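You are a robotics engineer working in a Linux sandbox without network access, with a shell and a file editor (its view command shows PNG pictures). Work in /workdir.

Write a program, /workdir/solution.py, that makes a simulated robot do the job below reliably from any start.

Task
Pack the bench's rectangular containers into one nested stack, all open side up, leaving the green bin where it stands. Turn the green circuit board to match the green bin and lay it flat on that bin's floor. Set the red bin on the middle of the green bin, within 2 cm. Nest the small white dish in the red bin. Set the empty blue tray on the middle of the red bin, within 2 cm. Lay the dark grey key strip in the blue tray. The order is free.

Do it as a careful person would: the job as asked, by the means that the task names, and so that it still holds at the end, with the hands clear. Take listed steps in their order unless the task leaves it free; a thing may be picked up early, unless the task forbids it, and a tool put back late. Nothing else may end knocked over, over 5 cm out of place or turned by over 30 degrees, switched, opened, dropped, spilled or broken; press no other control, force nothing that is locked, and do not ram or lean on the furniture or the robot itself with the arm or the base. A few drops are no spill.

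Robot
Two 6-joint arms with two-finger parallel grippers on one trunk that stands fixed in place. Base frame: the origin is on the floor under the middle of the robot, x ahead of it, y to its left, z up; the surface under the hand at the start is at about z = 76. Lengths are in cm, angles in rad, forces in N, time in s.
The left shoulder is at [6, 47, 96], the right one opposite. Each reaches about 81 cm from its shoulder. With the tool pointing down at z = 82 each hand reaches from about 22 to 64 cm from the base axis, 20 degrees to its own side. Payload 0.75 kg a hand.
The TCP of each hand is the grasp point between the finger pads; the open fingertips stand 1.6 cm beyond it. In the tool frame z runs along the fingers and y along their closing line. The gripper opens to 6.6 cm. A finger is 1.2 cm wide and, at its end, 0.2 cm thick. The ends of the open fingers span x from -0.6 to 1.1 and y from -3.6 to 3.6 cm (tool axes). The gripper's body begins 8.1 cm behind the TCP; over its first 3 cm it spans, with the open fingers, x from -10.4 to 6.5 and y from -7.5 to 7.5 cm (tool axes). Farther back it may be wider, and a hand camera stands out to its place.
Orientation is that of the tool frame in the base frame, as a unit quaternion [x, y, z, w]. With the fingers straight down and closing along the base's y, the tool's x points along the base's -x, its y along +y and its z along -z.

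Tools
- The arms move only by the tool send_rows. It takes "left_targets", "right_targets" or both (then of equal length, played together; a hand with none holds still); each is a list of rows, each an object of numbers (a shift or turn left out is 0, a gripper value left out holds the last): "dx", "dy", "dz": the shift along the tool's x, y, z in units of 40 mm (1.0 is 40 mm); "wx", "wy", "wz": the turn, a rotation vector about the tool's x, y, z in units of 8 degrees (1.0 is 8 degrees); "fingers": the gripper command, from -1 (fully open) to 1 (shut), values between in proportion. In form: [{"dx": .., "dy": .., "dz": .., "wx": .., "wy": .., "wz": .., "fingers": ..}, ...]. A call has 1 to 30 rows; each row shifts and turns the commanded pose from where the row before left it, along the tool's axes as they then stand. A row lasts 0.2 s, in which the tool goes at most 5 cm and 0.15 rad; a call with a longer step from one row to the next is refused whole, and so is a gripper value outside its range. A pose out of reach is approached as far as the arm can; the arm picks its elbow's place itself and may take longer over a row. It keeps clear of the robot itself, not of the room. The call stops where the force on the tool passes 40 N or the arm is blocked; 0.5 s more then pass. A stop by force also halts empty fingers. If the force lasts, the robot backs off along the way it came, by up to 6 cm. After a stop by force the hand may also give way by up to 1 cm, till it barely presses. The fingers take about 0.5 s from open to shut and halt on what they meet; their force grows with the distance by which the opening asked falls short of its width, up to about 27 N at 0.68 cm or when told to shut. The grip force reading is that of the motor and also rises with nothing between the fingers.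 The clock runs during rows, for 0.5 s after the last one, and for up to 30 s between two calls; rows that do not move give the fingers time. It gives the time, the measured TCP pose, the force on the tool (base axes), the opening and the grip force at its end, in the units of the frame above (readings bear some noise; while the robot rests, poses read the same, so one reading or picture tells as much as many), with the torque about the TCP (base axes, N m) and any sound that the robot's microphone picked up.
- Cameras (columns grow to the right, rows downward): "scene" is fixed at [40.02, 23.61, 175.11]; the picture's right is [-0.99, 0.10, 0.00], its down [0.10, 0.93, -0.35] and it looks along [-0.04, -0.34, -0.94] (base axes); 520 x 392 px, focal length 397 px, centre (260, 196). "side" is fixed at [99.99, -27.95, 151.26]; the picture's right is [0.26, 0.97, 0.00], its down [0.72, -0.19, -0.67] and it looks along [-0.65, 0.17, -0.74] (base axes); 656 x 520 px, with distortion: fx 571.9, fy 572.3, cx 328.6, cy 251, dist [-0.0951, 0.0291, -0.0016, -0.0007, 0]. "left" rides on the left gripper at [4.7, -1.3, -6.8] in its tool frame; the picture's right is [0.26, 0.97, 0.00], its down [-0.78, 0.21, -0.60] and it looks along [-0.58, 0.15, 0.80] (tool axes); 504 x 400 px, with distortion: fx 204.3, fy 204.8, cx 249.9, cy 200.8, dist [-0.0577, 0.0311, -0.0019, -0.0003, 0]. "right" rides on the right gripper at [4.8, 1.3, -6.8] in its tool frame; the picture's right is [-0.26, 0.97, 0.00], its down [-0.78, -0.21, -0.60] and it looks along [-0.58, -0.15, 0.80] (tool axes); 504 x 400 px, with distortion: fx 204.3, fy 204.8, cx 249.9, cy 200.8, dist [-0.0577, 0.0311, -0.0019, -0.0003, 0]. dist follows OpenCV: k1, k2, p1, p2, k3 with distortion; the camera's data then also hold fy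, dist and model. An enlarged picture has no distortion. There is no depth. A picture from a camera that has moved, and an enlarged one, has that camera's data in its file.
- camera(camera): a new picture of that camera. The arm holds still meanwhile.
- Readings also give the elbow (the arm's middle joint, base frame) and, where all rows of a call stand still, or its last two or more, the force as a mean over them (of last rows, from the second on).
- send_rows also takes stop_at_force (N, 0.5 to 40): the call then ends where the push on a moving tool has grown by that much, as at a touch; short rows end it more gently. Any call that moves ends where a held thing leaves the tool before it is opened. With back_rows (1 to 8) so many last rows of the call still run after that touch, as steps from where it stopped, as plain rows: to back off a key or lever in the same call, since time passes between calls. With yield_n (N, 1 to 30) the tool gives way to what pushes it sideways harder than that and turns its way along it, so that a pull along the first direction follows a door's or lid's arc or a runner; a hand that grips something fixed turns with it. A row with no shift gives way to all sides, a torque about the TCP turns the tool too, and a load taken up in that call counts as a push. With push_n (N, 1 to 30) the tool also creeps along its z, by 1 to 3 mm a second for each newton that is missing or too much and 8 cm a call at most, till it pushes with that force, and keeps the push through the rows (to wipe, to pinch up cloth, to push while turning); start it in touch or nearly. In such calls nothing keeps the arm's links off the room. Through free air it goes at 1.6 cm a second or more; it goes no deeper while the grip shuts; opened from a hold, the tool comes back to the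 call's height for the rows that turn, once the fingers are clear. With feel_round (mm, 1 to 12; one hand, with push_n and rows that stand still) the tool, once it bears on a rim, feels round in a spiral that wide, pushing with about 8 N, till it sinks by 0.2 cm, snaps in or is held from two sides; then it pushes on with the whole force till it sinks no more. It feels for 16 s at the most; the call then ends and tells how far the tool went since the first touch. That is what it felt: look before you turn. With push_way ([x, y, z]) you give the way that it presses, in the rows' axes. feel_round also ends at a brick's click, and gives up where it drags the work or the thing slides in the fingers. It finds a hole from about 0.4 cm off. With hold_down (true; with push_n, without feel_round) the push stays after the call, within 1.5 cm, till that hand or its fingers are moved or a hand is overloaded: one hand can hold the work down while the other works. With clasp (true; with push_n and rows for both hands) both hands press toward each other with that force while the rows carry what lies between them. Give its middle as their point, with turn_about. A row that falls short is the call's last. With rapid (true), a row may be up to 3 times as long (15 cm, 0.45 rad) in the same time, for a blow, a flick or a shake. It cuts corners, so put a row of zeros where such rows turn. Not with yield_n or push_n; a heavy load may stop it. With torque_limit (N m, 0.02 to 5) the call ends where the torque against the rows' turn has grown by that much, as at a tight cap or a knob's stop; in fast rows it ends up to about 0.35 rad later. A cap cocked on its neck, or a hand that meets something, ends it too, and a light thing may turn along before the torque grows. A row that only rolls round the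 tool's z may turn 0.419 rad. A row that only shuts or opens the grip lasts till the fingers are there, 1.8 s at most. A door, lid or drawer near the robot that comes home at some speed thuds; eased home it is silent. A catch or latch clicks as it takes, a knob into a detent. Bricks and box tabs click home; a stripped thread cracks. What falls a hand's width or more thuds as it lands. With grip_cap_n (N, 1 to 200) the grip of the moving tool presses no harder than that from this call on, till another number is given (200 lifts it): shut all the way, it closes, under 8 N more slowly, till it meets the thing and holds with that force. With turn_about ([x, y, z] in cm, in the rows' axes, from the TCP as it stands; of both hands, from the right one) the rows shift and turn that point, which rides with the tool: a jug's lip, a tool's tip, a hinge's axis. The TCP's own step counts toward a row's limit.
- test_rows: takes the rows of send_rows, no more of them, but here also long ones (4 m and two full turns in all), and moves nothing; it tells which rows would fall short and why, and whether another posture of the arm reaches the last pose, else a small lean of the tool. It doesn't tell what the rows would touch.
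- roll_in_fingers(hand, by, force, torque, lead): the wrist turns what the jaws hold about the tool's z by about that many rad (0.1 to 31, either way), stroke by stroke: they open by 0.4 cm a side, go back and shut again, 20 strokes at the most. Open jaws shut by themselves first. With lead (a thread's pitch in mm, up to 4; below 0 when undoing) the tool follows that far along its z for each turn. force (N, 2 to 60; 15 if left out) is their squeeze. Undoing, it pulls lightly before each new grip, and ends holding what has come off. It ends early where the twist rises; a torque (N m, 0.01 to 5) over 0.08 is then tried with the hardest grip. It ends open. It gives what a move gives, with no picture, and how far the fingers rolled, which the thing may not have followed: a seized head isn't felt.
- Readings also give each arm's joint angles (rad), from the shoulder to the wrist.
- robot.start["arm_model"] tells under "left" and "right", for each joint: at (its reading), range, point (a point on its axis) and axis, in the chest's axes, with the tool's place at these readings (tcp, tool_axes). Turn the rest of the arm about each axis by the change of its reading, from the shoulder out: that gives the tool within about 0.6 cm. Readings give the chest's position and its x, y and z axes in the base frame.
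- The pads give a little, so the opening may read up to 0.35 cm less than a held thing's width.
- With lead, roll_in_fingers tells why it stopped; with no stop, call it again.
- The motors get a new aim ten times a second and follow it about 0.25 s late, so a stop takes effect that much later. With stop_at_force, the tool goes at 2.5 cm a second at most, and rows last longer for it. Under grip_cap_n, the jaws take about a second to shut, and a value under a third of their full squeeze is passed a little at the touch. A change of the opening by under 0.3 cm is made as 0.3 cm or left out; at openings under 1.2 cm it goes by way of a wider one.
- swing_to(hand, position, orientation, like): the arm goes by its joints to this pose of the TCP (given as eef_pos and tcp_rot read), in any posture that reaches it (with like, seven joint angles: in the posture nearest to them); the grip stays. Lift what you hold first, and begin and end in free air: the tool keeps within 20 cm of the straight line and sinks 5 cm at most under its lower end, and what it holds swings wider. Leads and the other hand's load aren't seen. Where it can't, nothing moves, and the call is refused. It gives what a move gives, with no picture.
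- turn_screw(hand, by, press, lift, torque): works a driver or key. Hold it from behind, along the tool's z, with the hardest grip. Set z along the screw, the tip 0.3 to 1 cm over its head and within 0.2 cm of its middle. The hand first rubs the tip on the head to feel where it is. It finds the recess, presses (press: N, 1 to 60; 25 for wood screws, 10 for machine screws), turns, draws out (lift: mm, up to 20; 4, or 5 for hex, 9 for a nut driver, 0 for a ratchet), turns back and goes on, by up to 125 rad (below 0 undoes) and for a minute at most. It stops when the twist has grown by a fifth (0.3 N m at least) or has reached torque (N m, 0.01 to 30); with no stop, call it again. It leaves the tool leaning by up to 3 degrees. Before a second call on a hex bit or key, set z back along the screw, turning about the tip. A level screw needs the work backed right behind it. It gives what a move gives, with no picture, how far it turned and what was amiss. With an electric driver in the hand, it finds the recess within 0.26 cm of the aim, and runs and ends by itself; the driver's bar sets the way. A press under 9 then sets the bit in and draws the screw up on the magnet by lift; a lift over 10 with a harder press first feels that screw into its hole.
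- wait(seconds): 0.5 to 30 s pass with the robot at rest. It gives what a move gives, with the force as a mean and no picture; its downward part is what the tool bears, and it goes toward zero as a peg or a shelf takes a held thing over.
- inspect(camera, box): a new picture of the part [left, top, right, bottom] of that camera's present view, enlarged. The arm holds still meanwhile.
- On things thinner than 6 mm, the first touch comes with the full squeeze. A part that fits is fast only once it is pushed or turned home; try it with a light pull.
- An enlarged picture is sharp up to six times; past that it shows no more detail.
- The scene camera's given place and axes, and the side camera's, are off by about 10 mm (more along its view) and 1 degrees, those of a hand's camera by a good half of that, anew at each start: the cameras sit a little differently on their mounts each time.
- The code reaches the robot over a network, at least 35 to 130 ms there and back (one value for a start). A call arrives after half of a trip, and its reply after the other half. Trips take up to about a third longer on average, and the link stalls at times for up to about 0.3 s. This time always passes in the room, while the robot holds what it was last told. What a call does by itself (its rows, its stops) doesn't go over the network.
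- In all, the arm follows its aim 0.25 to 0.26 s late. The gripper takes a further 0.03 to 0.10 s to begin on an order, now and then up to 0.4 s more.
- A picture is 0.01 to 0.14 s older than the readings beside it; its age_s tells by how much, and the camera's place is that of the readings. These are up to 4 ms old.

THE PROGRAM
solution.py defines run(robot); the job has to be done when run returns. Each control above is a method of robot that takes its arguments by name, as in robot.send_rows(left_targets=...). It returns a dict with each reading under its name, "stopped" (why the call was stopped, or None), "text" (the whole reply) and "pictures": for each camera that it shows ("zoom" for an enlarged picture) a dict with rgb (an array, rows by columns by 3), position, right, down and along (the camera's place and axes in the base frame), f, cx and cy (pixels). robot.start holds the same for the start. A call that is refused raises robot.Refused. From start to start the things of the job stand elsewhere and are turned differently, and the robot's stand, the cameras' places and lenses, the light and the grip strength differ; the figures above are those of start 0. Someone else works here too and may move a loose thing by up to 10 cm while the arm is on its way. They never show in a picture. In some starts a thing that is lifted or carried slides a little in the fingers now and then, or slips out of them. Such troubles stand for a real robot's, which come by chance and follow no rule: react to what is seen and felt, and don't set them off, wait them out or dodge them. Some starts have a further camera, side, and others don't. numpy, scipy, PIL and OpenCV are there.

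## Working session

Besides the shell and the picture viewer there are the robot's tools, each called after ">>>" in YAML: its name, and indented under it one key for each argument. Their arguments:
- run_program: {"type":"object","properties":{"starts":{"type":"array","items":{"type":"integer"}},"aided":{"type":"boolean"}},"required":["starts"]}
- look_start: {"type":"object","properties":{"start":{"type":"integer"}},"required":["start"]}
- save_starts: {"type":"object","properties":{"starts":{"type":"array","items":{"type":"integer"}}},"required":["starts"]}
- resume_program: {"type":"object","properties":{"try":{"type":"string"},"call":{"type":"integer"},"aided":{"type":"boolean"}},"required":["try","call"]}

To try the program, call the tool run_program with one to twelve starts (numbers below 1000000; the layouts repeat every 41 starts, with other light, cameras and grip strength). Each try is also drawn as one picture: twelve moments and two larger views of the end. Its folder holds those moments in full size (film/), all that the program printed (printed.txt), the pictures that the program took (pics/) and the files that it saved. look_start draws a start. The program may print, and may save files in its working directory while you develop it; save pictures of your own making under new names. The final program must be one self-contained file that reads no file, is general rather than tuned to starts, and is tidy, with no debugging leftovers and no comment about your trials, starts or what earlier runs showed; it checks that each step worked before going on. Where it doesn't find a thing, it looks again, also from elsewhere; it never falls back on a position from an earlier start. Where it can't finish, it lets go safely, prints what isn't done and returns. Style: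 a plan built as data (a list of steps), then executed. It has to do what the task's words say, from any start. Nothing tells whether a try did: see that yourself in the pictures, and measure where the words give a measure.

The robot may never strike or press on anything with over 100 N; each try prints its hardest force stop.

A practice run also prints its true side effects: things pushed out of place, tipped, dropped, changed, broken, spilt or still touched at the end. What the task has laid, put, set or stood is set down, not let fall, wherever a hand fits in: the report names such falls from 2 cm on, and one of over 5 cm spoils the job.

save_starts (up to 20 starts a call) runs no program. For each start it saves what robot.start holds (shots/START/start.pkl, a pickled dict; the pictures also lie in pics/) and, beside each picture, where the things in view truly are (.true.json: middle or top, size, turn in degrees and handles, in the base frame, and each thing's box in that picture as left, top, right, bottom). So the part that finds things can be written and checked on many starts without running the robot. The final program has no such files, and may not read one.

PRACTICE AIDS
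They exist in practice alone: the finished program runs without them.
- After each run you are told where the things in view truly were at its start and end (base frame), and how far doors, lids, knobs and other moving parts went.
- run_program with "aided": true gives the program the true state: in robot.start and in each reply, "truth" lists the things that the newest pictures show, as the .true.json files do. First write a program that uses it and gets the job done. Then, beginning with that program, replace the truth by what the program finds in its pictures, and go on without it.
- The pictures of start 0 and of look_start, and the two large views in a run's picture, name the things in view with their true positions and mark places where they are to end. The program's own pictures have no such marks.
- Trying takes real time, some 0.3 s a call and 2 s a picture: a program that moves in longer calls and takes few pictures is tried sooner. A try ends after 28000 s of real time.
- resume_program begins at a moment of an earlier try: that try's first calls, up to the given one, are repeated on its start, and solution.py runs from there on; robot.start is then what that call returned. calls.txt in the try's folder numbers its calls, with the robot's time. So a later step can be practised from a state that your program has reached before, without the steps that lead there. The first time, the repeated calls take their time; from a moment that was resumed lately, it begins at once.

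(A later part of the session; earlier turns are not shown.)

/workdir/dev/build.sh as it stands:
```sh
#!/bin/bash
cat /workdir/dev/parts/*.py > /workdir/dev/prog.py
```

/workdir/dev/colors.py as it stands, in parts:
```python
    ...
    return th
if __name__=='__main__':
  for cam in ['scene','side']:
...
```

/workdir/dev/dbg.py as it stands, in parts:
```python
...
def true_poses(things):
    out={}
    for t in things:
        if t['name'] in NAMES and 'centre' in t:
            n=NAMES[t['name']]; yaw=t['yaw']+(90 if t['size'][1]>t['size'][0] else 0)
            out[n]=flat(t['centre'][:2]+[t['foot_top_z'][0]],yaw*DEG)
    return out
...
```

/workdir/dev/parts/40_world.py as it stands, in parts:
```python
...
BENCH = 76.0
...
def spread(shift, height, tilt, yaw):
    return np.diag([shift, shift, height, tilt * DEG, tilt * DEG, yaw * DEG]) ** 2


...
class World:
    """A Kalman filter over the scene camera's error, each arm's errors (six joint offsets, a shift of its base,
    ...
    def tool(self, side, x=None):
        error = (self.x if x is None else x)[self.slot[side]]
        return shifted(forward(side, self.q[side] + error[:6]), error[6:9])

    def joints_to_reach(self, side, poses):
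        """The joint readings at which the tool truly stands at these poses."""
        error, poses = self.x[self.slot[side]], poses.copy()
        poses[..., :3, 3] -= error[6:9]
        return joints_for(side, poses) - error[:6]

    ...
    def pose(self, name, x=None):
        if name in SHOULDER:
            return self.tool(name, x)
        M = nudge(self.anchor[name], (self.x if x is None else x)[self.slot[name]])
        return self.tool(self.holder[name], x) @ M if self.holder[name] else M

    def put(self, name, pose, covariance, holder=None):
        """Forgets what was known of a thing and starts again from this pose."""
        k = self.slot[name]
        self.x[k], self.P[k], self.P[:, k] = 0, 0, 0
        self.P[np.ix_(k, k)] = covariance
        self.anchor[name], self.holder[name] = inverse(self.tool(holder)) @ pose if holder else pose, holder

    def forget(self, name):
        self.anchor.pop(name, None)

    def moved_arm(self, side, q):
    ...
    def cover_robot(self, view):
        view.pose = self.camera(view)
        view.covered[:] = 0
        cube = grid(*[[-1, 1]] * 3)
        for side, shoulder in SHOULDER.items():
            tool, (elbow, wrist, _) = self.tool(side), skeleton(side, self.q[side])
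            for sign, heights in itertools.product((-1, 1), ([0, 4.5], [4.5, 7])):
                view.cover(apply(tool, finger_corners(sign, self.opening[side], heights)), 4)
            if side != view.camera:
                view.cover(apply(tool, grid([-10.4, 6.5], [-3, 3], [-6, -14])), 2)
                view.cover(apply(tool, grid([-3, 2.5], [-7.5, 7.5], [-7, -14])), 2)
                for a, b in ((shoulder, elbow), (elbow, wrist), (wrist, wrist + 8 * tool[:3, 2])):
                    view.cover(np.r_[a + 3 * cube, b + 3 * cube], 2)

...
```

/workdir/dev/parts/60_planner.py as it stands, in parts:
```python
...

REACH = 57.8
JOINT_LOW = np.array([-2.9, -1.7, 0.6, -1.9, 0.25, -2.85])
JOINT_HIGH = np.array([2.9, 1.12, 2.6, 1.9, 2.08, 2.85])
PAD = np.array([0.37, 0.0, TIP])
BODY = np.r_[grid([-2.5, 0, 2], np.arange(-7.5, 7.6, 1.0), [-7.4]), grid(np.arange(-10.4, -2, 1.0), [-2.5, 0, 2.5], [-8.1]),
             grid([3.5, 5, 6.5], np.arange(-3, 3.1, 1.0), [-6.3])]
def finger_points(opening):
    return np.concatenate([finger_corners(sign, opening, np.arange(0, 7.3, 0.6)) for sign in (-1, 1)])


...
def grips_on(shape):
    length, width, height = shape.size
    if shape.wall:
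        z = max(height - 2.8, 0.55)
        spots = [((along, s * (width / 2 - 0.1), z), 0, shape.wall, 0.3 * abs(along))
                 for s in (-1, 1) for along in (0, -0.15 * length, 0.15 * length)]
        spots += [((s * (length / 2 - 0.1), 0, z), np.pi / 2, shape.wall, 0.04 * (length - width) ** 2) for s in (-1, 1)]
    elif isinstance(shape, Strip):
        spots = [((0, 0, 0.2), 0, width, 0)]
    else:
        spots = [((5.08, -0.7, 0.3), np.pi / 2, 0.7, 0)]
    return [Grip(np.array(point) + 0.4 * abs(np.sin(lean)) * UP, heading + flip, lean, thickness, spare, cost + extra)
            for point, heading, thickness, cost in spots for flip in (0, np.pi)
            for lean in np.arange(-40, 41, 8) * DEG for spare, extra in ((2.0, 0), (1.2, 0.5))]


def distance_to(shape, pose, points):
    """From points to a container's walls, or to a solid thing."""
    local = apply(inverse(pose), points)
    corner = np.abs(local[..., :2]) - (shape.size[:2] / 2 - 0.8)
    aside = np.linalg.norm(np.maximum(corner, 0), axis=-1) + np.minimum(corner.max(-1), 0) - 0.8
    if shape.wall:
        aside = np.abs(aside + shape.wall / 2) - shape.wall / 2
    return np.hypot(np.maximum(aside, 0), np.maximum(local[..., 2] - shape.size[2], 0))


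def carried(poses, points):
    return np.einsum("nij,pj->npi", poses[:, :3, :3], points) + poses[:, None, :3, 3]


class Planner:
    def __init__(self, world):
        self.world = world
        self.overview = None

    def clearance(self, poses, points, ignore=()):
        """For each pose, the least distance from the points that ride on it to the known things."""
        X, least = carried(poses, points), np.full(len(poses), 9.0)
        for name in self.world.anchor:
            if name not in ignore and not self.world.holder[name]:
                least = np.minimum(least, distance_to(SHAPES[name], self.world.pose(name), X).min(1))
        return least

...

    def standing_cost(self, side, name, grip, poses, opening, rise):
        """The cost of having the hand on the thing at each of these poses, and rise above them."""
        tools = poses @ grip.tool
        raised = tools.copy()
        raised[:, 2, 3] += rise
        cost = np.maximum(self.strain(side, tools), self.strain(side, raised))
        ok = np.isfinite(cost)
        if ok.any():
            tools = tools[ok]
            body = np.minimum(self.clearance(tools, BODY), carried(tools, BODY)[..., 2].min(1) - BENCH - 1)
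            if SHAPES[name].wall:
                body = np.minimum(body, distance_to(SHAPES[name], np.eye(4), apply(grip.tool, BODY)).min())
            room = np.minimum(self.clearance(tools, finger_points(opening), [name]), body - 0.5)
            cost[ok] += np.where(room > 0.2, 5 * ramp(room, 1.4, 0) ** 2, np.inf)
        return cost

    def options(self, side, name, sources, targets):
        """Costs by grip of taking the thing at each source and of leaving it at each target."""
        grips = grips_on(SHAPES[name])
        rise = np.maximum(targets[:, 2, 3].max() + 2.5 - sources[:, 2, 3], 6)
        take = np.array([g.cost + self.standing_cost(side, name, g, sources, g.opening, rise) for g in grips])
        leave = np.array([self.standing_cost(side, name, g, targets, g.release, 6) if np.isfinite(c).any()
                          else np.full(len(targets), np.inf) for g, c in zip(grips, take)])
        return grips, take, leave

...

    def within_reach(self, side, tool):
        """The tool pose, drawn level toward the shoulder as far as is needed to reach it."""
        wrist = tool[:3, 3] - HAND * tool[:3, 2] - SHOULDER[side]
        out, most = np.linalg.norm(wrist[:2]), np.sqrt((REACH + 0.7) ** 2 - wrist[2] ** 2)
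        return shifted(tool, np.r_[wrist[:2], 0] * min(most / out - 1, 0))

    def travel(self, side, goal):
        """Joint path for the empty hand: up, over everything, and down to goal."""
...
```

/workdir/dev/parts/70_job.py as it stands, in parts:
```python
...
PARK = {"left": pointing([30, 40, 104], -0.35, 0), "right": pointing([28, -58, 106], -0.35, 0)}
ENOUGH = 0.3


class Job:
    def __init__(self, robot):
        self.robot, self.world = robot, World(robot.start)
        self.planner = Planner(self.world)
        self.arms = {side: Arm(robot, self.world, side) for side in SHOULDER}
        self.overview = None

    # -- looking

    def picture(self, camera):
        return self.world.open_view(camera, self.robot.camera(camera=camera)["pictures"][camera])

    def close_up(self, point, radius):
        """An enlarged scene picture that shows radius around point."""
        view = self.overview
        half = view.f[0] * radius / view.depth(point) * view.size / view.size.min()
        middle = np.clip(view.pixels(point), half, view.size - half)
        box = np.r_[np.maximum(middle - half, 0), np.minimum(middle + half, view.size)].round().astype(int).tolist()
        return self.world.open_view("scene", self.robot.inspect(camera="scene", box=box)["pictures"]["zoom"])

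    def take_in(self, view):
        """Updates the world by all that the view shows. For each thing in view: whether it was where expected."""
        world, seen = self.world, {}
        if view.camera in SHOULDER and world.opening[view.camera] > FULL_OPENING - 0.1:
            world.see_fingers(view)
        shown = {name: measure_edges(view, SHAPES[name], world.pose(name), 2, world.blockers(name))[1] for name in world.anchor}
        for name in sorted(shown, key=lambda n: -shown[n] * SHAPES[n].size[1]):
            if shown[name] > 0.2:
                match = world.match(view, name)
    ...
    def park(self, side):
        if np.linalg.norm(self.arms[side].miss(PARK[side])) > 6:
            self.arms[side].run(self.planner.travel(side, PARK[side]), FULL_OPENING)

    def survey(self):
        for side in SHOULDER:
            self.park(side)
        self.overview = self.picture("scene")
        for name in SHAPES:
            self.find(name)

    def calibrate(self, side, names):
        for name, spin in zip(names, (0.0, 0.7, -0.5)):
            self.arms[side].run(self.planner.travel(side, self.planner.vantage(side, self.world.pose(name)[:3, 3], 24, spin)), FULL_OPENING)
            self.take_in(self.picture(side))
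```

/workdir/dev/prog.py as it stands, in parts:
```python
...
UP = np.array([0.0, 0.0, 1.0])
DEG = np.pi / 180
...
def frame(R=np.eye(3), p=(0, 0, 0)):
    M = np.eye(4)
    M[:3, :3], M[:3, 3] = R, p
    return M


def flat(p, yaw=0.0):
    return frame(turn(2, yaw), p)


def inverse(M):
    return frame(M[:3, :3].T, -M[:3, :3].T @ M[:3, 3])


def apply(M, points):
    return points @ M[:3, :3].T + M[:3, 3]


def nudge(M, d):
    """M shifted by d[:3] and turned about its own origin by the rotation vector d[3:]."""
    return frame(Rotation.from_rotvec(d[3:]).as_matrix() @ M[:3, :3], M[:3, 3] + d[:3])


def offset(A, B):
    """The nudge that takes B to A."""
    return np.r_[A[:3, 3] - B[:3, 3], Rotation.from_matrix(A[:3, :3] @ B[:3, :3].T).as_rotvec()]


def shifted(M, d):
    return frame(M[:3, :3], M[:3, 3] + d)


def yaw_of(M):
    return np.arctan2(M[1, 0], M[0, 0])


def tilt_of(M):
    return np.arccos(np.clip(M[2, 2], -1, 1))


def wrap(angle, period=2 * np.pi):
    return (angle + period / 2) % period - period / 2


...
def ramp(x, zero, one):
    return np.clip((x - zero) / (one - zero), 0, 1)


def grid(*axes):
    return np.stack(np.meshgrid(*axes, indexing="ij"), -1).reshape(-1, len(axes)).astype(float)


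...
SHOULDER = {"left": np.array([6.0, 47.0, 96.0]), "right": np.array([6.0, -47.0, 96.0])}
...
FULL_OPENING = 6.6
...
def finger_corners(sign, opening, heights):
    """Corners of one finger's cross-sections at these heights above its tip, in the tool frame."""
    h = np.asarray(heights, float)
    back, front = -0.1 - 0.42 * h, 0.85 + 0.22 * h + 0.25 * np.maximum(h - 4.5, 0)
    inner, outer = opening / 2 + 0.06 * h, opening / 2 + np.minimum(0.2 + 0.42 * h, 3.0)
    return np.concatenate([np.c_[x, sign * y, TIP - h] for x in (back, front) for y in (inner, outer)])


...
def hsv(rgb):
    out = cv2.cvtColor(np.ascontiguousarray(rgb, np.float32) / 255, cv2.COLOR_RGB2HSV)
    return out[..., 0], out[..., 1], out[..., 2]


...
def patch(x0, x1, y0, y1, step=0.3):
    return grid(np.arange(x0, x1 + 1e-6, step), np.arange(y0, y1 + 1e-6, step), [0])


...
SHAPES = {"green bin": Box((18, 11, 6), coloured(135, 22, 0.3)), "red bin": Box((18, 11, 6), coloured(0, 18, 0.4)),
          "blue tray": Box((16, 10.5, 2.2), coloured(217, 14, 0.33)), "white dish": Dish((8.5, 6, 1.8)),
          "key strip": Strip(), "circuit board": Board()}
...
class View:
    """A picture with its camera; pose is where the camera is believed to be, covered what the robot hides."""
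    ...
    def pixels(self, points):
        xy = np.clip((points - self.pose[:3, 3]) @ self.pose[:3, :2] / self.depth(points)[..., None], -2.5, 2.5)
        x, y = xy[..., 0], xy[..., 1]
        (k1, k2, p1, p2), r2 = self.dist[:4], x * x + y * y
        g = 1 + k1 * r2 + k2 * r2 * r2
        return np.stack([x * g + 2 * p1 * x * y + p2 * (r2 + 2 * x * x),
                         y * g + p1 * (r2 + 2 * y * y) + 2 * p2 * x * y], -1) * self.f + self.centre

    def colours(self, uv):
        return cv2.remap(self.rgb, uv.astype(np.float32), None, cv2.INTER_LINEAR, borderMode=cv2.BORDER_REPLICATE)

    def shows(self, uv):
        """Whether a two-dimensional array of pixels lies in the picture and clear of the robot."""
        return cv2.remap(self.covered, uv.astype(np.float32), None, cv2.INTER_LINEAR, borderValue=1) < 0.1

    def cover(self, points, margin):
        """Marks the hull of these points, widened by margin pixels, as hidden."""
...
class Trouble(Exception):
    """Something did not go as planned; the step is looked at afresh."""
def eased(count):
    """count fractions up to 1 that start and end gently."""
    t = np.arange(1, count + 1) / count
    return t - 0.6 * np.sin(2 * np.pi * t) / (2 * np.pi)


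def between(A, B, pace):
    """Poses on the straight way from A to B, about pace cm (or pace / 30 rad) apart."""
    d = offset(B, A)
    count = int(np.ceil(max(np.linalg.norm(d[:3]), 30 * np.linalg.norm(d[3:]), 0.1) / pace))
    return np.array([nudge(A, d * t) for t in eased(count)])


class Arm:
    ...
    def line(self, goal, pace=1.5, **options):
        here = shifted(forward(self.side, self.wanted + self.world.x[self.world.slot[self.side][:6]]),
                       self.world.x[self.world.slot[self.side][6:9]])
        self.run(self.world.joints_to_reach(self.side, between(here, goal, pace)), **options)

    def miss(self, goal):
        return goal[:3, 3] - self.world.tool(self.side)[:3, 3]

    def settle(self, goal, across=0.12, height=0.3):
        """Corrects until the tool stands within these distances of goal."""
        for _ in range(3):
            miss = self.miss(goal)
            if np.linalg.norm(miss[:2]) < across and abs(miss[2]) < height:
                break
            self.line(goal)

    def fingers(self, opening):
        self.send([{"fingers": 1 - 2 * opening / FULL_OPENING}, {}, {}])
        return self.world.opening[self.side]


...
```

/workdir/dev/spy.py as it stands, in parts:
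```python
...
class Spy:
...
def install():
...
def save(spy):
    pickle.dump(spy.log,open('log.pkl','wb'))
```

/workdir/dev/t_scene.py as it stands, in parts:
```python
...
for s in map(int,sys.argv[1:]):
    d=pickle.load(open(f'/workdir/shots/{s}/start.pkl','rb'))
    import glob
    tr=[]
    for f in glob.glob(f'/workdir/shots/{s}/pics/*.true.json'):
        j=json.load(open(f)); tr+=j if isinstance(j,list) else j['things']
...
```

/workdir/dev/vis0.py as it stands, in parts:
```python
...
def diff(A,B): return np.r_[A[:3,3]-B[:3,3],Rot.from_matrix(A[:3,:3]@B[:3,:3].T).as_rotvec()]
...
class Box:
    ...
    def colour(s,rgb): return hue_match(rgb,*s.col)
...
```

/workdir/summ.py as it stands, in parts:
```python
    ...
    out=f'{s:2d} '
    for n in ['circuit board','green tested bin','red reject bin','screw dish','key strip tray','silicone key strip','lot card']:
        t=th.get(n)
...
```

View /workdir/viz/t.png

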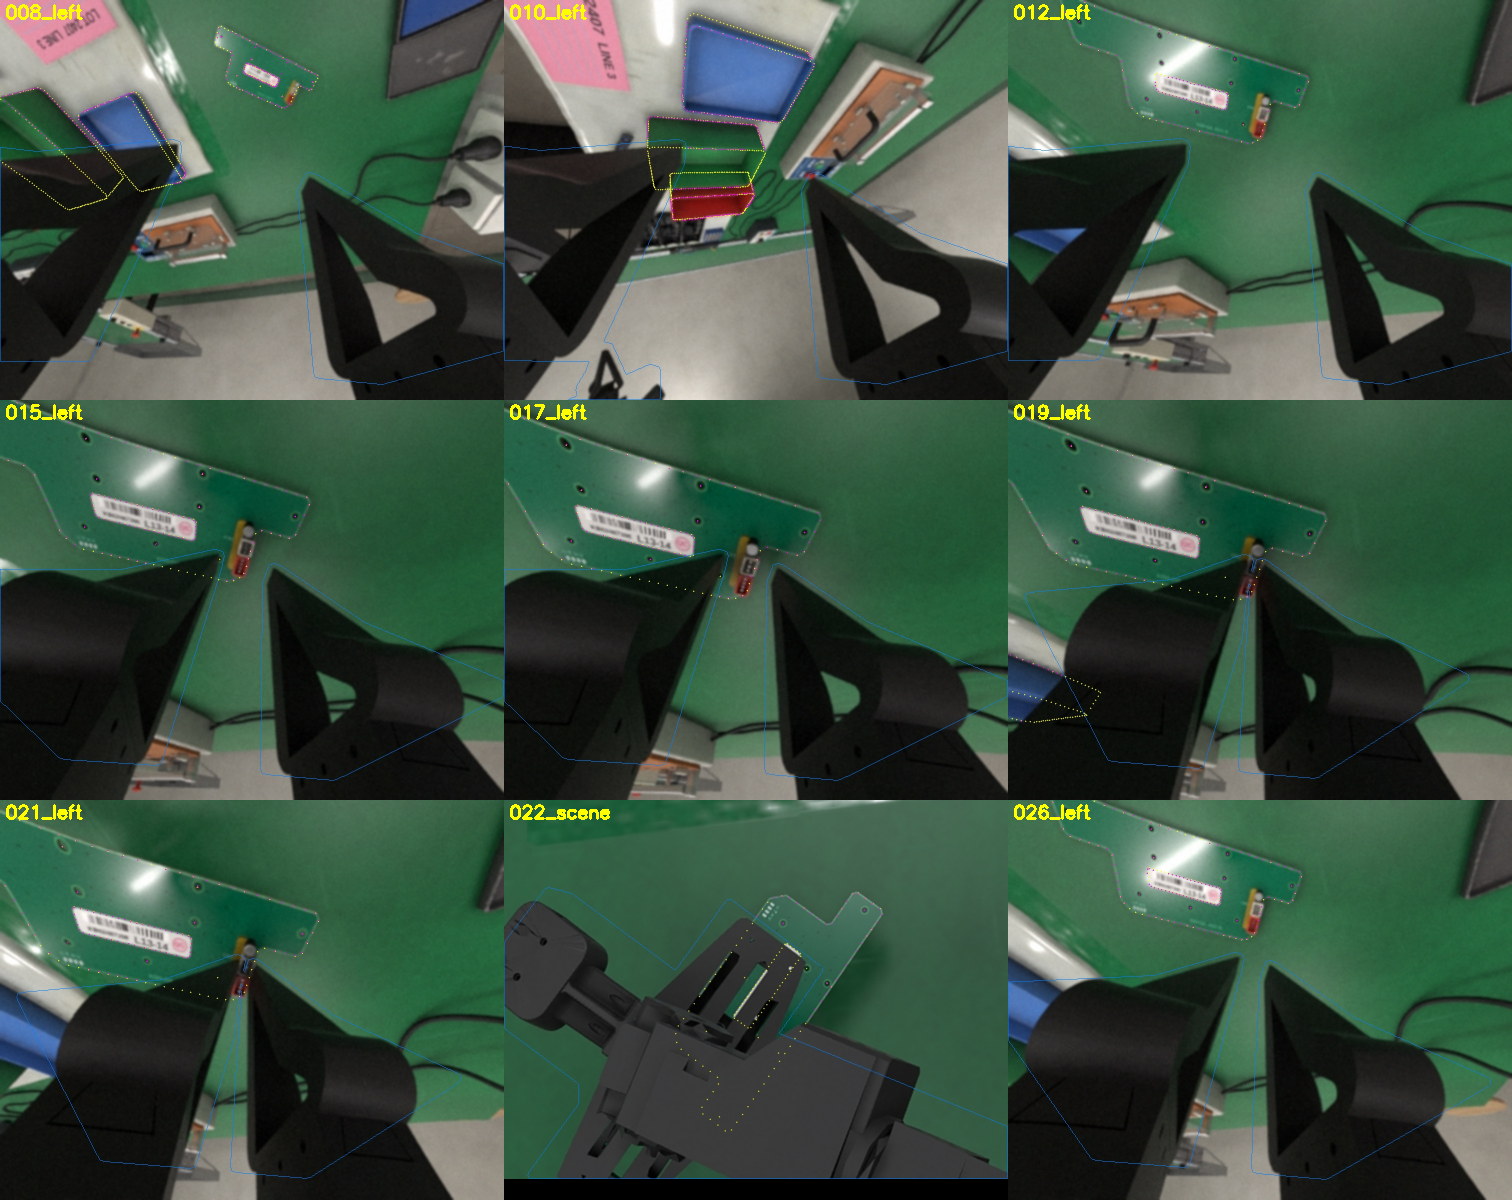

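```bash
cd /workdir/dev/parts
python - <<'E'
s=open('40_world.py').read()
s=s.replace("""            for sign, heights in itertools.product((-1, 1), ([0, 4.5], [4.5, 7])):
                view.cover(apply(tool, finger_corners(sign, self.opening[side], heights)), 4)
""","""            for sign, heights in itertools.product((-1, 1), ([0, 4.5], [4.5, 6.5, 7.5, 8.5, 9.5])):
                view.cover(apply(tool, finger_corners(sign, self.opening[side], heights)), 4)
""")
s=s.replace("grid([-3, 2.5], [-7.5, 7.5], [-7, -14])","grid([-4, 3], [-8, 8], [-6.5, -15])")
s=s.replace("""    def forget(self, name):
        self.anchor.pop(name, None)
""","""    def loosen(self, name, covariance):
        k = self.slot[name]
        self.P[np.ix_(k, k)] += covariance

    def forget(self, name):
        self.anchor.pop(name, None)

    def within(self, name, container):
        \"\"\"A thing's pose in a container's frame.\"\"\"
        return inverse(self.pose(container)) @ self.pose(name)

    def load_of(self, container):
        \"\"\"The things that lie in a container or on it.\"\"\"
        shape, load = SHAPES[container], []
        for name in self.anchor:
            at = self.within(name, container)[:3, 3]
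            if shape.wall and name != container and np.all(np.abs(at[:2]) < shape.size[:2] / 2) and at[2] > -0.3 \\
                    and (at[2] > 1.5 or SHAPES[name].size[0] < shape.size[0]) and not self.holder[name]:
                load.append(name)
        return load
""")
open('40_world.py','w').write(s)

s=open('60_planner.py').read()
a=s.index('    def options('); b=s.index('    def within_reach(')
s=s[:a]+'''    def costs(self, side, name, sources, targets):
        """By grip: the cost of taking the thing at each source and of leaving it at each target."""
        grips = GRIPS[name]
        take = np.array([g.cost + self.standing_cost(side, name, g, sources, g.opening) for g in grips])
        leave = np.array([self.standing_cost(side, name, g, targets, g.release) if np.isfinite(c).any()
                          else np.full(len(targets), np.inf) for g, c in zip(grips, take)])
        return take, leave

    def moves(self, side, name, source, targets, dislike):
        """(cost, grip, index of the target) for one arm's ways to bring the thing to a target, the best first."""
        take, leave = self.costs(side, name, source[None], targets)
        swing = np.abs(wrap(np.arctan2(targets[:, 1, 0], targets[:, 0, 0]) - yaw_of(source)))
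        total = take + leave + dislike + 0.3 * swing
        for g, t in zip(*np.unravel_index(np.argsort(total, axis=None)[:40], total.shape)):
            grip = GRIPS[name][g]
            if np.isfinite(total[g, t]) and self.carry(side, name, grip.tool, source, targets[t]) is not None:
                return total[g, t], grip, t
        return np.inf, None, None

    def choose(self, name, targets, dislike):
        """(side, grip, target) of the next move: straight to a target, or else to a free spot on the way there."""
        source = self.world.pose(name)
        cost, side, grip, t = min(((lambda c, g, t: (c, side, g, t))(*self.moves(side, name, source, targets, dislike))
                                   for side in SHOULDER), key=lambda m: m[0])
        best = (side, grip, t, None)
        if cost > DETOUR:
            spots, dislike_spots = self.free_spots(name)
            take, leave = self.costs("right", name, spots, targets)
            onward = dislike_spots + (take + (leave + dislike).min(1, keepdims=True)).min(0)
            for side in SHOULDER:
                c, grip, t = self.moves(side, name, source, spots, onward)
                if c + DETOUR < cost:
                    cost, best = c + DETOUR, (side, grip, None, spots[t])
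        return (cost,) + best

    def free_spots(self, name):
        """Poses on plain, free bench where a thing can wait for the other hand, and a cost for each."""
        shape, view = SHAPES[name], self.overview
        poses = np.array([flat([x, y, BENCH], yaw) for x, y, yaw in
                          grid(np.arange(24, 54, 1.5), np.arange(-24, 15, 1.5), np.arange(0, shape.period, 15 * DEG))])
        foot = patch(*(np.outer(shape.size[:2] / 2 + 0.3, [-1, 1]).ravel()), step=(shape.size[1] + 0.6) / 6)
        uv = view.pixels(carried(poses, foot))
        _, _, brightness = hsv(view.colours(uv))
        light = brightness > 0.7 * np.percentile(brightness, 90)
        green = SHAPES["green bin"].colour(view.colours(uv)) > 0.5
        on_light, on_green = (light & ~green).mean(1), green.mean(1)
        keep = (np.maximum(on_light, on_green) > 0.93) & view.shows(uv).all(1)
        poses = poses[keep]
        poses[on_green[keep] > 0.5, 2, 3] -= 0.5
        room = self.clearance(poses, foot, [name])
        inside = np.any([distance_to(SHAPES[other], self.world.pose(other), poses[:, :3, 3], solid=True) < 1
                         for other in self.world.anchor if other != name], 0)
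        keep = (room > 1.5) & ~inside
        return poses[keep], 2 * ramp(room[keep], 3.5, 1.5)

    def carry(self, side, name, held, start, end, pace=1.6):
        """Joint path that lifts the held thing (held: the tool in its frame) from start, as little as clears what
        is in the way, and brings it to hover above end; None if the arm cannot follow."""
        rim = SHAPES[name].outline[0] * [1, 1, 0]
        points = np.r_[rim, 0.5 * rim, apply(held, np.r_[BODY, finger_points(0.5)[::3]])]
        riding = [name] + self.world.load_of(name)
        short = wrap(yaw_of(end) - yaw_of(start))
        for swing in (short, short - np.sign(short) * 2 * np.pi):
            count = int(np.ceil(max(np.linalg.norm((end - start)[:2, 3]), 20 * abs(swing), 1) / pace))
            spin = np.r_[0, 0, 0, 0, 0, swing]
            rest = offset(end, nudge(start, spin))
            across = np.array([nudge(nudge(start, spin * t), rest * t) for t in np.r_[0, eased(count)]])
            for height in max(start[2, 3], end[2, 3]) + np.arange(2.5, 18):
                across[:, 2, 3] = height
                if self.clearance(across, points, riding, solid=True).min() > 2.0:
                    break
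            tools = np.r_[between(start, across[0], pace), across[1:]] @ held
            reached = np.array([self.within_reach(side, tool) for tool in tools])
            path = self.world.joints_to_reach(side, reached)
            if (np.abs(reached - tools).max() < 1.0 and np.abs(np.diff(path, axis=0)).max() < 0.5
                    and np.all((path > JOINT_LOW - 0.1) & (path < JOINT_HIGH + 0.1))):
                return path
        return None

'''+s[b:]
s=s.replace("def distance_to(shape, pose, points):","def distance_to(shape, pose, points, solid=False):").replace("    if shape.wall:\n        aside","    if shape.wall and not solid:\n        aside")
s=s.replace("def clearance(self, poses, points, ignore=()):","def clearance(self, poses, points, ignore=(), solid=False):").replace("self.world.pose(name), X).min(1))","self.world.pose(name), X, solid).min(1))")
s=s.replace("def standing_cost(self, side, name, grip, poses, opening, rise):","def standing_cost(self, side, name, grip, poses, opening):").replace("raised[:, 2, 3] += rise","raised[:, 2, 3] += 6").replace("at each of these poses, and rise above them.","at each of these poses.")
s=s.replace("def distance_to(","GRIPS = {name: grips_on(shape) for name, shape in SHAPES.items()}\n\n\ndef distance_to(")
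s=s.replace("REACH = 57.8","REACH, DETOUR = 57.8, 6.0")
open('60_planner.py','w').write(s)

s=open('70_job.py').read()
s=s.replace('''ENOUGH = 0.3
''','''ENOUGH = 0.3


class Step:
    """Brings thing into onto or onto its rim. twists (degrees) and shifts (cm) are the allowed turns and offsets from
    its middle, the first the best; off (cm) and askew (degrees) are how far the result may be out."""

    def __init__(self, thing, where, onto, twists, shifts=((0,), (0,)), off=1.5, askew=180):
        self.thing, self.where, self.onto, self.off, self.askew = thing, where, onto, off, askew
        self.height = SHAPES[onto].wall if where == "in" else SHAPES[onto].size[2]
        choices = grid(*shifts, twists, [0, 180])
        self.places = np.array([flat([x, y, self.height], (twist + half) * DEG) for x, y, twist, half in choices])
        self.dislike = 0.2 * np.hypot(choices[:, 0], choices[:, 1]) + 0.04 * np.abs(np.abs(choices[:, 2]) - abs(twists[0]))
        if where == "in":
            outline = carried(self.places, SHAPES[thing].outline[0])
            self.dislike += 5 * ramp(distance_to(SHAPES[onto], np.eye(4), outline).min(1), 1.4, 0) ** 2

    def __str__(self):
        return f"the {self.thing} {self.where} the {self.onto}"


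# The bins are of one size and the tray is barely smaller, so each rests on the rim below it, turned a little so
# that its corners bear on that rim.
PLAN = [
    Step("circuit board", "in", "green bin", (0, -4, 4), ((0, -0.4, 0.4, -0.7, 0.7), (0, -1, 1)), off=3, askew=10),
    Step("white dish", "in", "red bin", (0, -15, 15, 90), ((0, -1.5, 1.5, -3, 3), (0, -0.6, 0.6, -1.2, 1.2)), off=6),
    Step("red bin", "on", "green bin", (9, -9)),
    Step("blue tray", "on", "red bin", (17, -17)),
    Step("key strip", "in", "blue tray", (0, -12, 12, -24, 24), off=4),
]
''')
s=s.replace("        self.overview = None\n","").replace("self.overview","self.planner.overview")
s+='''
    # -- handling

    def look(self, side, name):
        """Looks with the hand's camera; the thing has to be where it is believed."""
        if not self.take_in(self.picture(side)).get(name):
            raise Trouble(f"the {name} is not where it was expected")

    def pick(self, side, name, grip):
        world, arm = self.world, self.arms[side]
        clear = SHAPES[name].size[2] + 1.0 - apply(grip.tool, PAD)[2]

        def over(height):
            return shifted(world.pose(name) @ grip.tool, height * UP)

        arm.run(self.planner.travel(side, self.planner.within_reach(side, over(clear + 5))), FULL_OPENING)
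        self.look(side, name)
        arm.line(over(clear), opening=grip.opening)
        self.look(side, name)
        arm.settle(over(clear))
        arm.line(over(0), 0.7, free=False)
        width = arm.fingers(0)
        print("   gripped", width, arm.miss(over(0)))
        if abs(width - grip.width) > 0.45:
            raise Trouble(f"the fingers did not close on the {name}")
        for thing in [name] + world.load_of(name):
            world.put(thing, world.pose(thing), spread(0.3, 0.3, 4, 4), side)

    def place(self, side, name, grip, target):
        """target() gives the pose to set the thing down at, by what is believed at that time."""
        world, arm = self.world, self.arms[side]

        def held():
            return inverse(world.pose(name)) @ world.tool(side)

        path = self.planner.carry(side, name, held(), world.pose(name), target())
        if path is None:
            raise Trouble(f"there is no way to carry the {name}")
        arm.run(path)
        self.take_in(self.picture(side))
        self.take_in(self.close_up(target()[:3, 3] + 3 * UP, 14))
        print("   held", offset(inverse(held()), inverse(grip.tool)), world.opening[side])
        height = world.pose(name)[2, 3] - target()[2, 3]
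        arm.settle(shifted(target() @ held(), height * UP))
        near = shifted(target() @ held(), 1.5 * UP)
        arm.line(near, 1.0)
        arm.settle(near)
        for depth in (0.4, 0.9, 1.4):
            goal = shifted(target() @ held(), -depth * UP)
            arm.line(goal, 0.5, free=False)
            print("   down", arm.miss(goal))
            if arm.miss(goal)[2] < -0.3:
                break
        for thing in world.anchor:
            if world.holder[thing]:
                world.put(thing, world.pose(thing), spread(0.4, 0.3, 2, 4))
        arm.fingers(grip.release)
        arm.line(self.planner.within_reach(side, shifted(world.tool(side), 8 * UP)), 1.2)
        arm.fingers(FULL_OPENING)
        self.take_in(self.picture(side))

    def is_done(self, step):
        if step.thing not in self.world.anchor or step.onto not in self.world.anchor:
            return False
        at = self.world.within(step.thing, step.onto)
        print("   check", step, at[:3, 3], tilt_of(at) / DEG, wrap(yaw_of(at), np.pi) / DEG)
        return (np.hypot(*at[:2, 3]) < step.off and abs(at[2, 3] - step.height) < 0.6 and tilt_of(at) < 5 * DEG
                and abs(wrap(yaw_of(at), np.pi)) <= step.askew * DEG)

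    def advance(self, step):
        """One pick and one placing that bring the step on."""
        world = self.world
        cost, side, grip, index, spot = self.planner.choose(step.thing, world.pose(step.onto) @ step.places, step.dislike)
        print("plan", step, round(cost, 1), side, index, spot is not None and spot[:3, 3], grip and grip.tool[:3, 2:].T.round(2).tolist())
        if grip is None:
            raise Trouble(f"no grip on the {step.thing} is within reach")
        self.park("left" if side == "right" else "right")
        self.pick(side, step.thing, grip)
        self.place(side, step.thing, grip, lambda: spot if index is None else world.pose(step.onto) @ step.places[index])


def run(robot):
    job = Job(robot)
    job.survey()
    job.calibrate("right", ["red bin", "green bin"])
    job.park("right")
    job.calibrate("left", ["blue tray", "circuit board"])
    for step in PLAN:
        for attempt in range(3):
            if job.is_done(step):
                break
            job.advance(step)
    job.survey()
'''
open('70_job.py','w').write(s)
E
cd ..; ./build.sh
cat > t_plan.py <<'E'
from dbg import *
import glob,time
def truth(s):
    tr=[]
    for f in glob.glob(f'/workdir/shots/{s}/pics/*.true.json'):
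        j=json.load(open(f)); tr+=j if isinstance(j,list) else j['things']
    return tr
def setup(s):
    d=pickle.load(open(f'/workdir/shots/{s}/start.pkl','rb')); tr=truth(s); tp=true_poses(tr); W=World(d); P=Planner(W)
    card=[t for t in tr if t['name']=='lot card']
    dx,dy=(round((card[0]['centre'][0]-36.6)/5)*5,round((card[0]['centre'][1]+5)/5)*5) if card else (0,0)
    im=np.full((400,300,3),70,np.uint8)
    v=View('scene',dict(rgb=im,right=[1,0,0],down=[0,-1,0],along=[0,0,-1],position=[45,0,176],f=400,cx=150,cy=200))
    def box(x0,x1,y0,y1,c):
        a,b=v.pixels(np.array([[x0+dx,y0+dy,76.],[x1+dx,y1+dy,76.]])).round().astype(int); cv2.rectangle(v.rgb,tuple(a.tolist()),tuple(b.tolist()),c,-1)
    box(31.5,100,-100,100,(50,130,80)); box(31.5,64,-100,5,(200,200,200)); P.overview=v
    for n,M in tp.items(): W.put(n,M,spread(.1,.1,1,1))
    return W,P,tp,(dx,dy)
if __name__=='__main__':
  for s in map(int,sys.argv[1:]):
    W,P,tp,off=setup(s); line=f'{s:2d} {off!s:9}'; t0=time.time()
    if len(tp)<6: print(line,'missing',set(SHAPES)-set(tp)); continue
    for step in PLAN:
        line+=' | '
        for k in range(3):
            cost,side,grip,index,spot=P.choose(step.thing,W.pose(step.onto)@step.places,step.dislike)
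            if grip is None: line+='FAIL'; goal=W.pose(step.onto)@step.places[0]; index=0
            else:
                goal=spot if index is None else W.pose(step.onto)@step.places[index]
                line+=f"{side[0]}{cost:.1f}/{np.degrees(np.arccos(-grip.tool[2,2])):.0f}"+(f'@{spot[0,3]:.0f},{spot[1,3]:.0f} ' if index is None else '')
            T=goal@inverse(W.pose(step.thing))
            for n in [step.thing]+W.load_of(step.thing): W.put(n,T@W.pose(n),spread(.1,.1,1,1))
            if index is not None: break
    print(line,f'{time.time()-t0:.0f}s',flush=True)
E
export OMP_NUM_THREADS=1 OPENBLAS_NUM_THREADS=1; timeout 500 python t_plan.py 0 1 2 3
```

```text
 0 (0, 0)    | l8.2/16@36,-6 r2.3/0 | r0.7/0 | r0.1/0 | r5.4/8 | r3.0/16 7s
 1 (-5, -5)  | l7.9/0@32,8 r1.6/8 | r2.6/16 | r0.0/0 | r2.7/8 | r0.7/0 12s
 2 (5, 5)    | l11.6/24@40,3 r2.9/0 | r0.4/0 | r0.4/16 | r3.7/8 | r2.2/32 5s
 3 (0, 0)    | l7.9/8@36,-6 r1.5/0 | r1.4/8 | r0.6/0 | r3.2/0 | r0.6/8 10s
```

```bash
cd /workdir/dev; export OMP_NUM_THREADS=1 OPENBLAS_NUM_THREADS=1; (python t_plan.py $(seq 4 22) > /tmp/a.txt 2>&1 &  python t_plan.py $(seq 23 40) > /tmp/b.txt 2>&1; wait); cat /tmp/a.txt /tmp/b.txt
cat > ../solution.py <<'E'
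import sys; sys.path.insert(0,'/workdir/dev')
from spy import *
install()
def run(robot):
    robot=Spy(robot)
    try: prog.run(robot)
    finally: save(robot)
E
```

```text
 4 (-10, -10) | r10.6/32@42,2 r1.8/8 | r2.7/16 | r0.0/0 | r2.0/0 | FAIL 20s
 5 (0, 0)    | l8.3/8@36,-6 r1.8/0 | r0.6/8 | r0.1/8 | r3.2/16 | r1.0/16 8s
 6 (0, 0)    | l8.6/0@36,-4 r2.3/0 | r0.7/0 | r0.1/8 | r2.9/16 | FAIL 13s
 7 (5, 5)    | l11.8/16@40,3 r2.5/16 | r0.4/0 | r2.8/24 | r4.8/32 | r5.9/32 5s
 8 (0, 0)    | l8.7/8@38,-6 r2.0/0 | r0.9/8 | r0.0/0 | r2.8/16 | r0.6/8 8s
 9 (0, 0)    | FAIL | r0.8/8 | r0.1/0 | r2.9/0 | r1.1/16 5s
10 (5, 5)    | l11.1/24@40,3 r3.4/0 | r0.6/0 | r0.4/16 | r4.1/32 | r1.9/24 4s
11 (0, 0)    | FAIL | r0.9/8 | r0.1/0 | r2.7/8 | r4.0/32 4s
12 (0, 0)    | l7.7/8@40,0 r1.6/0 | r1.0/0 | r0.0/0 | r2.5/8 | r1.0/16 7s
13 (-5, -5)  | l7.9/16@33,-8 r1.9/8 | r1.0/0 | r0.0/0 | r2.5/8 | r2.0/24 9s
14 (5, 5)    | l14.1/24@40,3 r6.4/16 | r0.7/0 | r2.3/32 | r9.2/40 | FAIL 21s
15 (5, 5)    | l11.1/16@40,2 r2.4/0 | r0.4/0 | r0.4/16 | r3.8/8 | r2.5/24 5s
16 (5, -5)   | l9.7/24@40,-8 r2.7/8 | r0.8/0 | r0.0/0 | r2.9/16 | FAIL 11s
17 (-5, -5)  | l8.8/24@32,8 r1.6/8 | r1.4/0 | r0.0/0 | r2.7/8 | r4.7/8 9s
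18 (0, 0)    | l9.8/0@36,-3 r2.4/8 | r0.7/0 | r0.1/8 | r2.8/8 | r1.0/16 8s
19 (-5, -5)  | l7.8/0@32,-8 r1.7/0 | r0.9/8 | r0.0/0 | r2.0/8 | r1.7/8 15s
20 (5, 5)    | l9.4/16@40,-4 r3.0/8 | r0.6/0 | r0.4/16 | r6.2/24 | r1.3/24 8s
21 (5, 0)    | l11.5/32@40,-3 r1.4/8 | r0.7/0 | r0.8/8 | r4.5/16 | r3.2/32 5s
22 (5, 5)    | l10.4/24@40,3 r3.1/0 | r0.8/0 | r0.4/16 | r5.2/32 | r1.9/32 5s
23 (-5, -5)  | r8.7/24@32,8 r1.7/8 | r1.2/8 | r0.0/0 | r2.6/16 | r6.7/16 13s
24 (0, 0)    | l8.6/24@38,-3 r1.5/8 | r1.0/0 | r0.5/0 | r2.9/8 | r0.3/8 7s
25 (0, 0)    | l9.6/32@38,-3 r2.0/0 | r0.7/0 | r0.1/0 | r2.7/16 | r0.9/16 5s
26 (-5, -5)  | l8.0/8@32,8 r1.7/8 | r2.0/8 | r0.0/0 | r2.6/8 | FAIL 16s
27 (-5, -5)  | l7.8/16@33,-8 r1.8/8 | r1.0/8 | r0.0/0 | r2.6/8 | FAIL 15s
28 (-5, -5)  | l7.8/8@32,-8 r1.9/0 | r1.1/8 | r0.0/0 | r2.6/8 | r3.4/32 10s
29 (0, 0)    | l8.0/0@38,-4 r1.6/0 | r0.9/0 | r0.1/8 | l12.6/40@42,-2 r2.1/8 | r1.6/16 13s
30 (-5, -5)  | l7.9/16@34,-6 r1.7/8 | r1.4/8 | r0.1/0 | r2.6/8 | r9.4/32 18s
31 (0, 0)    | l8.1/8@40,0 r1.6/0 | r1.0/8 | r0.1/0 | r3.4/0 | r2.3/24 9s
32 (-5, -5)  | l7.9/0@32,8 r1.7/8 | r3.3/16 | r0.0/0 | r2.7/8 | r1.3/16 11s
33 (0, 0)    | l9.2/16@38,-3 r2.4/8 | r0.9/0 | r0.3/16 | l11.3/32@40,-2 r2.6/24 | r1.9/24 11s
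34 (0, 0)    | l8.7/0@36,-4 r2.2/0 | r1.2/8 | r0.0/0 | r2.6/16 | r0.8/8 7s
35 (5, 5)    | FAIL | r0.8/0 | r0.5/16 | r3.7/24 | r1.5/24 5s
36 (0, 0)    | l7.8/8@36,-6 r1.8/0 | r0.7/8 | r0.2/8 | r2.8/16 | r1.0/16 7s
37 (0, 0)    | l7.8/8@40,0 r1.6/0 | r1.1/8 | r0.0/0 | r2.2/16 | FAIL 13s
38 (0, 0)    | l10.0/0@39,2 r2.1/8 | r1.9/8 | r0.0/0 | r2.5/8 | FAIL 12s
39 (0, 0)    | l7.8/8@36,-6 r1.8/0 | r0.6/0 | r0.1/0 | r4.5/8 | r1.9/32 9s
40 (0, 0)    | l8.5/16@36,-8 r1.5/0 | r3.6/8 | r0.4/0 | r3.8/8 | r0.2/0 6s
```

>>> run_program:
  starts: [0]
  aided: true

```text
start 0: the program crashed; ended at 156 s after 94 calls; force stops 0; side effects: none; picture: runs/008_start0/film.png
truly, at the start (base frame, cm): circuit board middle [51.5, 16.9, 75.8], turned 49.0 degrees; green tested bin top [50.8, -20.5, 76.2], turned 90.0 degrees; red reject bin middle [53.5, -34.8, 79.0], turned -90.0 degrees; green tested bin middle [50.8, -20.5, 79.0], turned 90.0 degrees; screw dish middle [35.3, -37.6, 76.9], turned -149.0 degrees; red reject bin top [53.5, -34.8, 76.2], turned -90.0 degrees; key strip tray middle [54.8, -7.2, 77.1], turned -92.0 degrees; silicone key strip middle [35.9, -24.3, 76.4], turned 62.0 degrees; key strip tray top [54.8, -7.2, 76.2], turned -92.0 degrees; lot card middle [36.6, -5.0, 76.1], turned -90.0 degrees; panel housing middle [36.9, -59.9, 77.5], turned -90.0 degrees; panel housing middle [43.9, -59.9, 77.5], turned -90.0 degrees; panel housing middle [51.0, -60.2, 77.5], turned -90.0 degrees; inspection stamp middle [40.0, 38.5, 79.2], turned 0.0 degrees
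truly, at the end (base frame, cm): circuit board middle [51.4, -20.2, 76.9], turned 180.0 degrees; green tested bin top [50.8, -20.5, 76.2], turned 90.0 degrees; red reject bin middle [51.0, -20.5, 85.0], turned -81.0 degrees; green tested bin middle [50.8, -20.5, 79.0], turned 90.0 degrees; screw dish middle [50.7, -20.5, 83.3], turned -172.0 degrees; red reject bin top [51.0, -20.5, 82.2], turned -81.0 degrees; key strip tray middle [50.2, -7.5, 77.1], turned -91.0 degrees; silicone key strip middle [35.9, -24.3, 76.4], turned 62.0 degrees; key strip tray top [50.2, -7.5, 76.2], turned -91.0 degrees; lot card middle [36.6, -5.0, 76.1], turned -90.0 degrees; inspection stamp middle [40.0, 38.5, 79.2], turned 0.0 degrees; tester lid middle [76.1, -8.8, 83.4], turned to -0.0 degrees (shut 0.0, open 100.0); circuit board tester middle [76.2, -13.0, 79.6], turned -90.0 degrees; test button middle [75.2, -20.5, 80.7], slid to -0.0 (shut 0.0, open 0.4); tester power switch middle [75.1, -24.3, 80.8], turned to -12.0 degrees (shut -12.0, open 12.0); ink pad middle [53.5, 39.2, 76.1], turned -90.0 degrees
truly, parts that move: screwdriver bit turns from 0 (shut) to 360 (open) degrees: -0 at the start, -0 to -0 on the way, -0 at the end; torque ring turns from -90 (shut) to 90 (open) degrees: -0 at the start, -0 to -0 on the way, -0 at the end; tester power switch turns from -12 (shut) to 12 (open) degrees: -12 at the start, -12 to -12 on the way, -12 at the end; test button slides from 0 (shut) to 4 (open) mm: -0 at the start, -0 to -0 on the way, -0 at the end; tester lid turns from 0 (shut) to 100 (open) degrees: -0 at the start, -0 to -0 on the way, -0 at the end
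 v0.7 s0.84 m1 d0.05 | red v0.2 s0.31 m0 d0.03 | key v0.4 s0.71 m0 d0.01
   gripped 0.2 [ 0.03  0.01 -0.01]
[65] right: red v0.3 s0.88 m3 d0.27 | white v0.5 s0.87 m0 d0.10
[66] scene: red v0.7 s0.43 m2 d0.02 | green v0.4 s0.69 m1 d0.04 | circu v0.6 s0.83 m0 d0.04 | white v0.4 s0.85 m0 d0.04 | key v0.3 s0.86 m0 d0.00
   held [ 0.11 -0.03  0.04 -0.    0.   -0.  ] 0.2
   down [-0.12  0.07 -0.48]
[75] right: white v0.9 s0.78 m2 d0.57 | blue v0.5 s0.55 m0 d0.09 | red v0.5 s0.82 m1 d0.09 | green v0.4 s0.57 m1 d0.06 | circu v0.3 s0.48 m0 d0.04
   check the white dish in the red bin [-0.43 -0.01  0.32] 0.6285289372268414 -0.7745795980310884
   check the red bin on the green bin [  2.83 -14.3   -0.13] 0.9879584476930908 0.2825226626415517
plan the red bin on the green bin 0.1 right 0 False [[0.0, 0.0, -1.0], [0.37, -5.4, 4.8]]
[77] right: red v0.5 s0.79 m3 d0.18 | white v0.9 s0.67 m4 d0.16
[79] right: white v0.8 s0.74 m1 d0.05 | red v0.4 s0.86 m0 d0.02
   gripped 0.23 [-0.01  0.04 -0.06]
[84] right: white v0.6 s0.72 m0 d0.08
[85] scene: red v0.8 s0.73 m1 d0.34 | green v0.6 s0.26 m0 d0.01 | white v0.7 s0.74 m0 d0.07 | blue v0.4 s0.71 m0 d0.03 | key v1.0 s0.86 m0 d0.01
   held [ 0.01 -0.04 -0.23  0.03  0.    0.  ] 0.23
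   down [-0.23 -0.03 -0.82]
[92] right: red v0.5 s0.80 m1 d0.42 | white v0.9 s0.66 m0 d0.07 | green v0.5 s0.00 m0 d0.00
   check the red bin on the green bin [ 0.03 -0.07  6.2 ] 0.5899377371572555 9.017621974481568
   check the blue tray on the red bin [ 5.97 12.74 -6.11] 0.7375660328464891 -10.695639518011424
plan the blue tray on the red bin 4.0 right 2 False [[0.0, 0.0, -1.0], [-7.9, 0.37, 2.15]]
[94] right: blue v0.8 s0.27 m2 d0.17
Traceback (most recent call last):
  File "solution.py", line 6, in run
    try: prog.run(robot)
         ~~~~~~~~^^^^^^^
  File "/workdir/dev/prog.py", line 1112, in run
    job.advance(step)
    ~~~~~~~~~~~^^^^^^
  File "/workdir/dev/prog.py", line 1098, in advance
    self.pick(side, step.thing, grip)
    ~~~~~~~~~^^^^^^^^^^^^^^^^^^^^^^^^
  File "/workdir/dev/prog.py", line 1037, in pick
    self.look(side, name)
    ~~~~~~~~~^^^^^^^^^^^^
  File "/workdir/dev/prog.py", line 1027, in look
    raise Trouble(f"the {name} is not where it was expected")
prog.Trouble: the blue tray is not where it was expected
```

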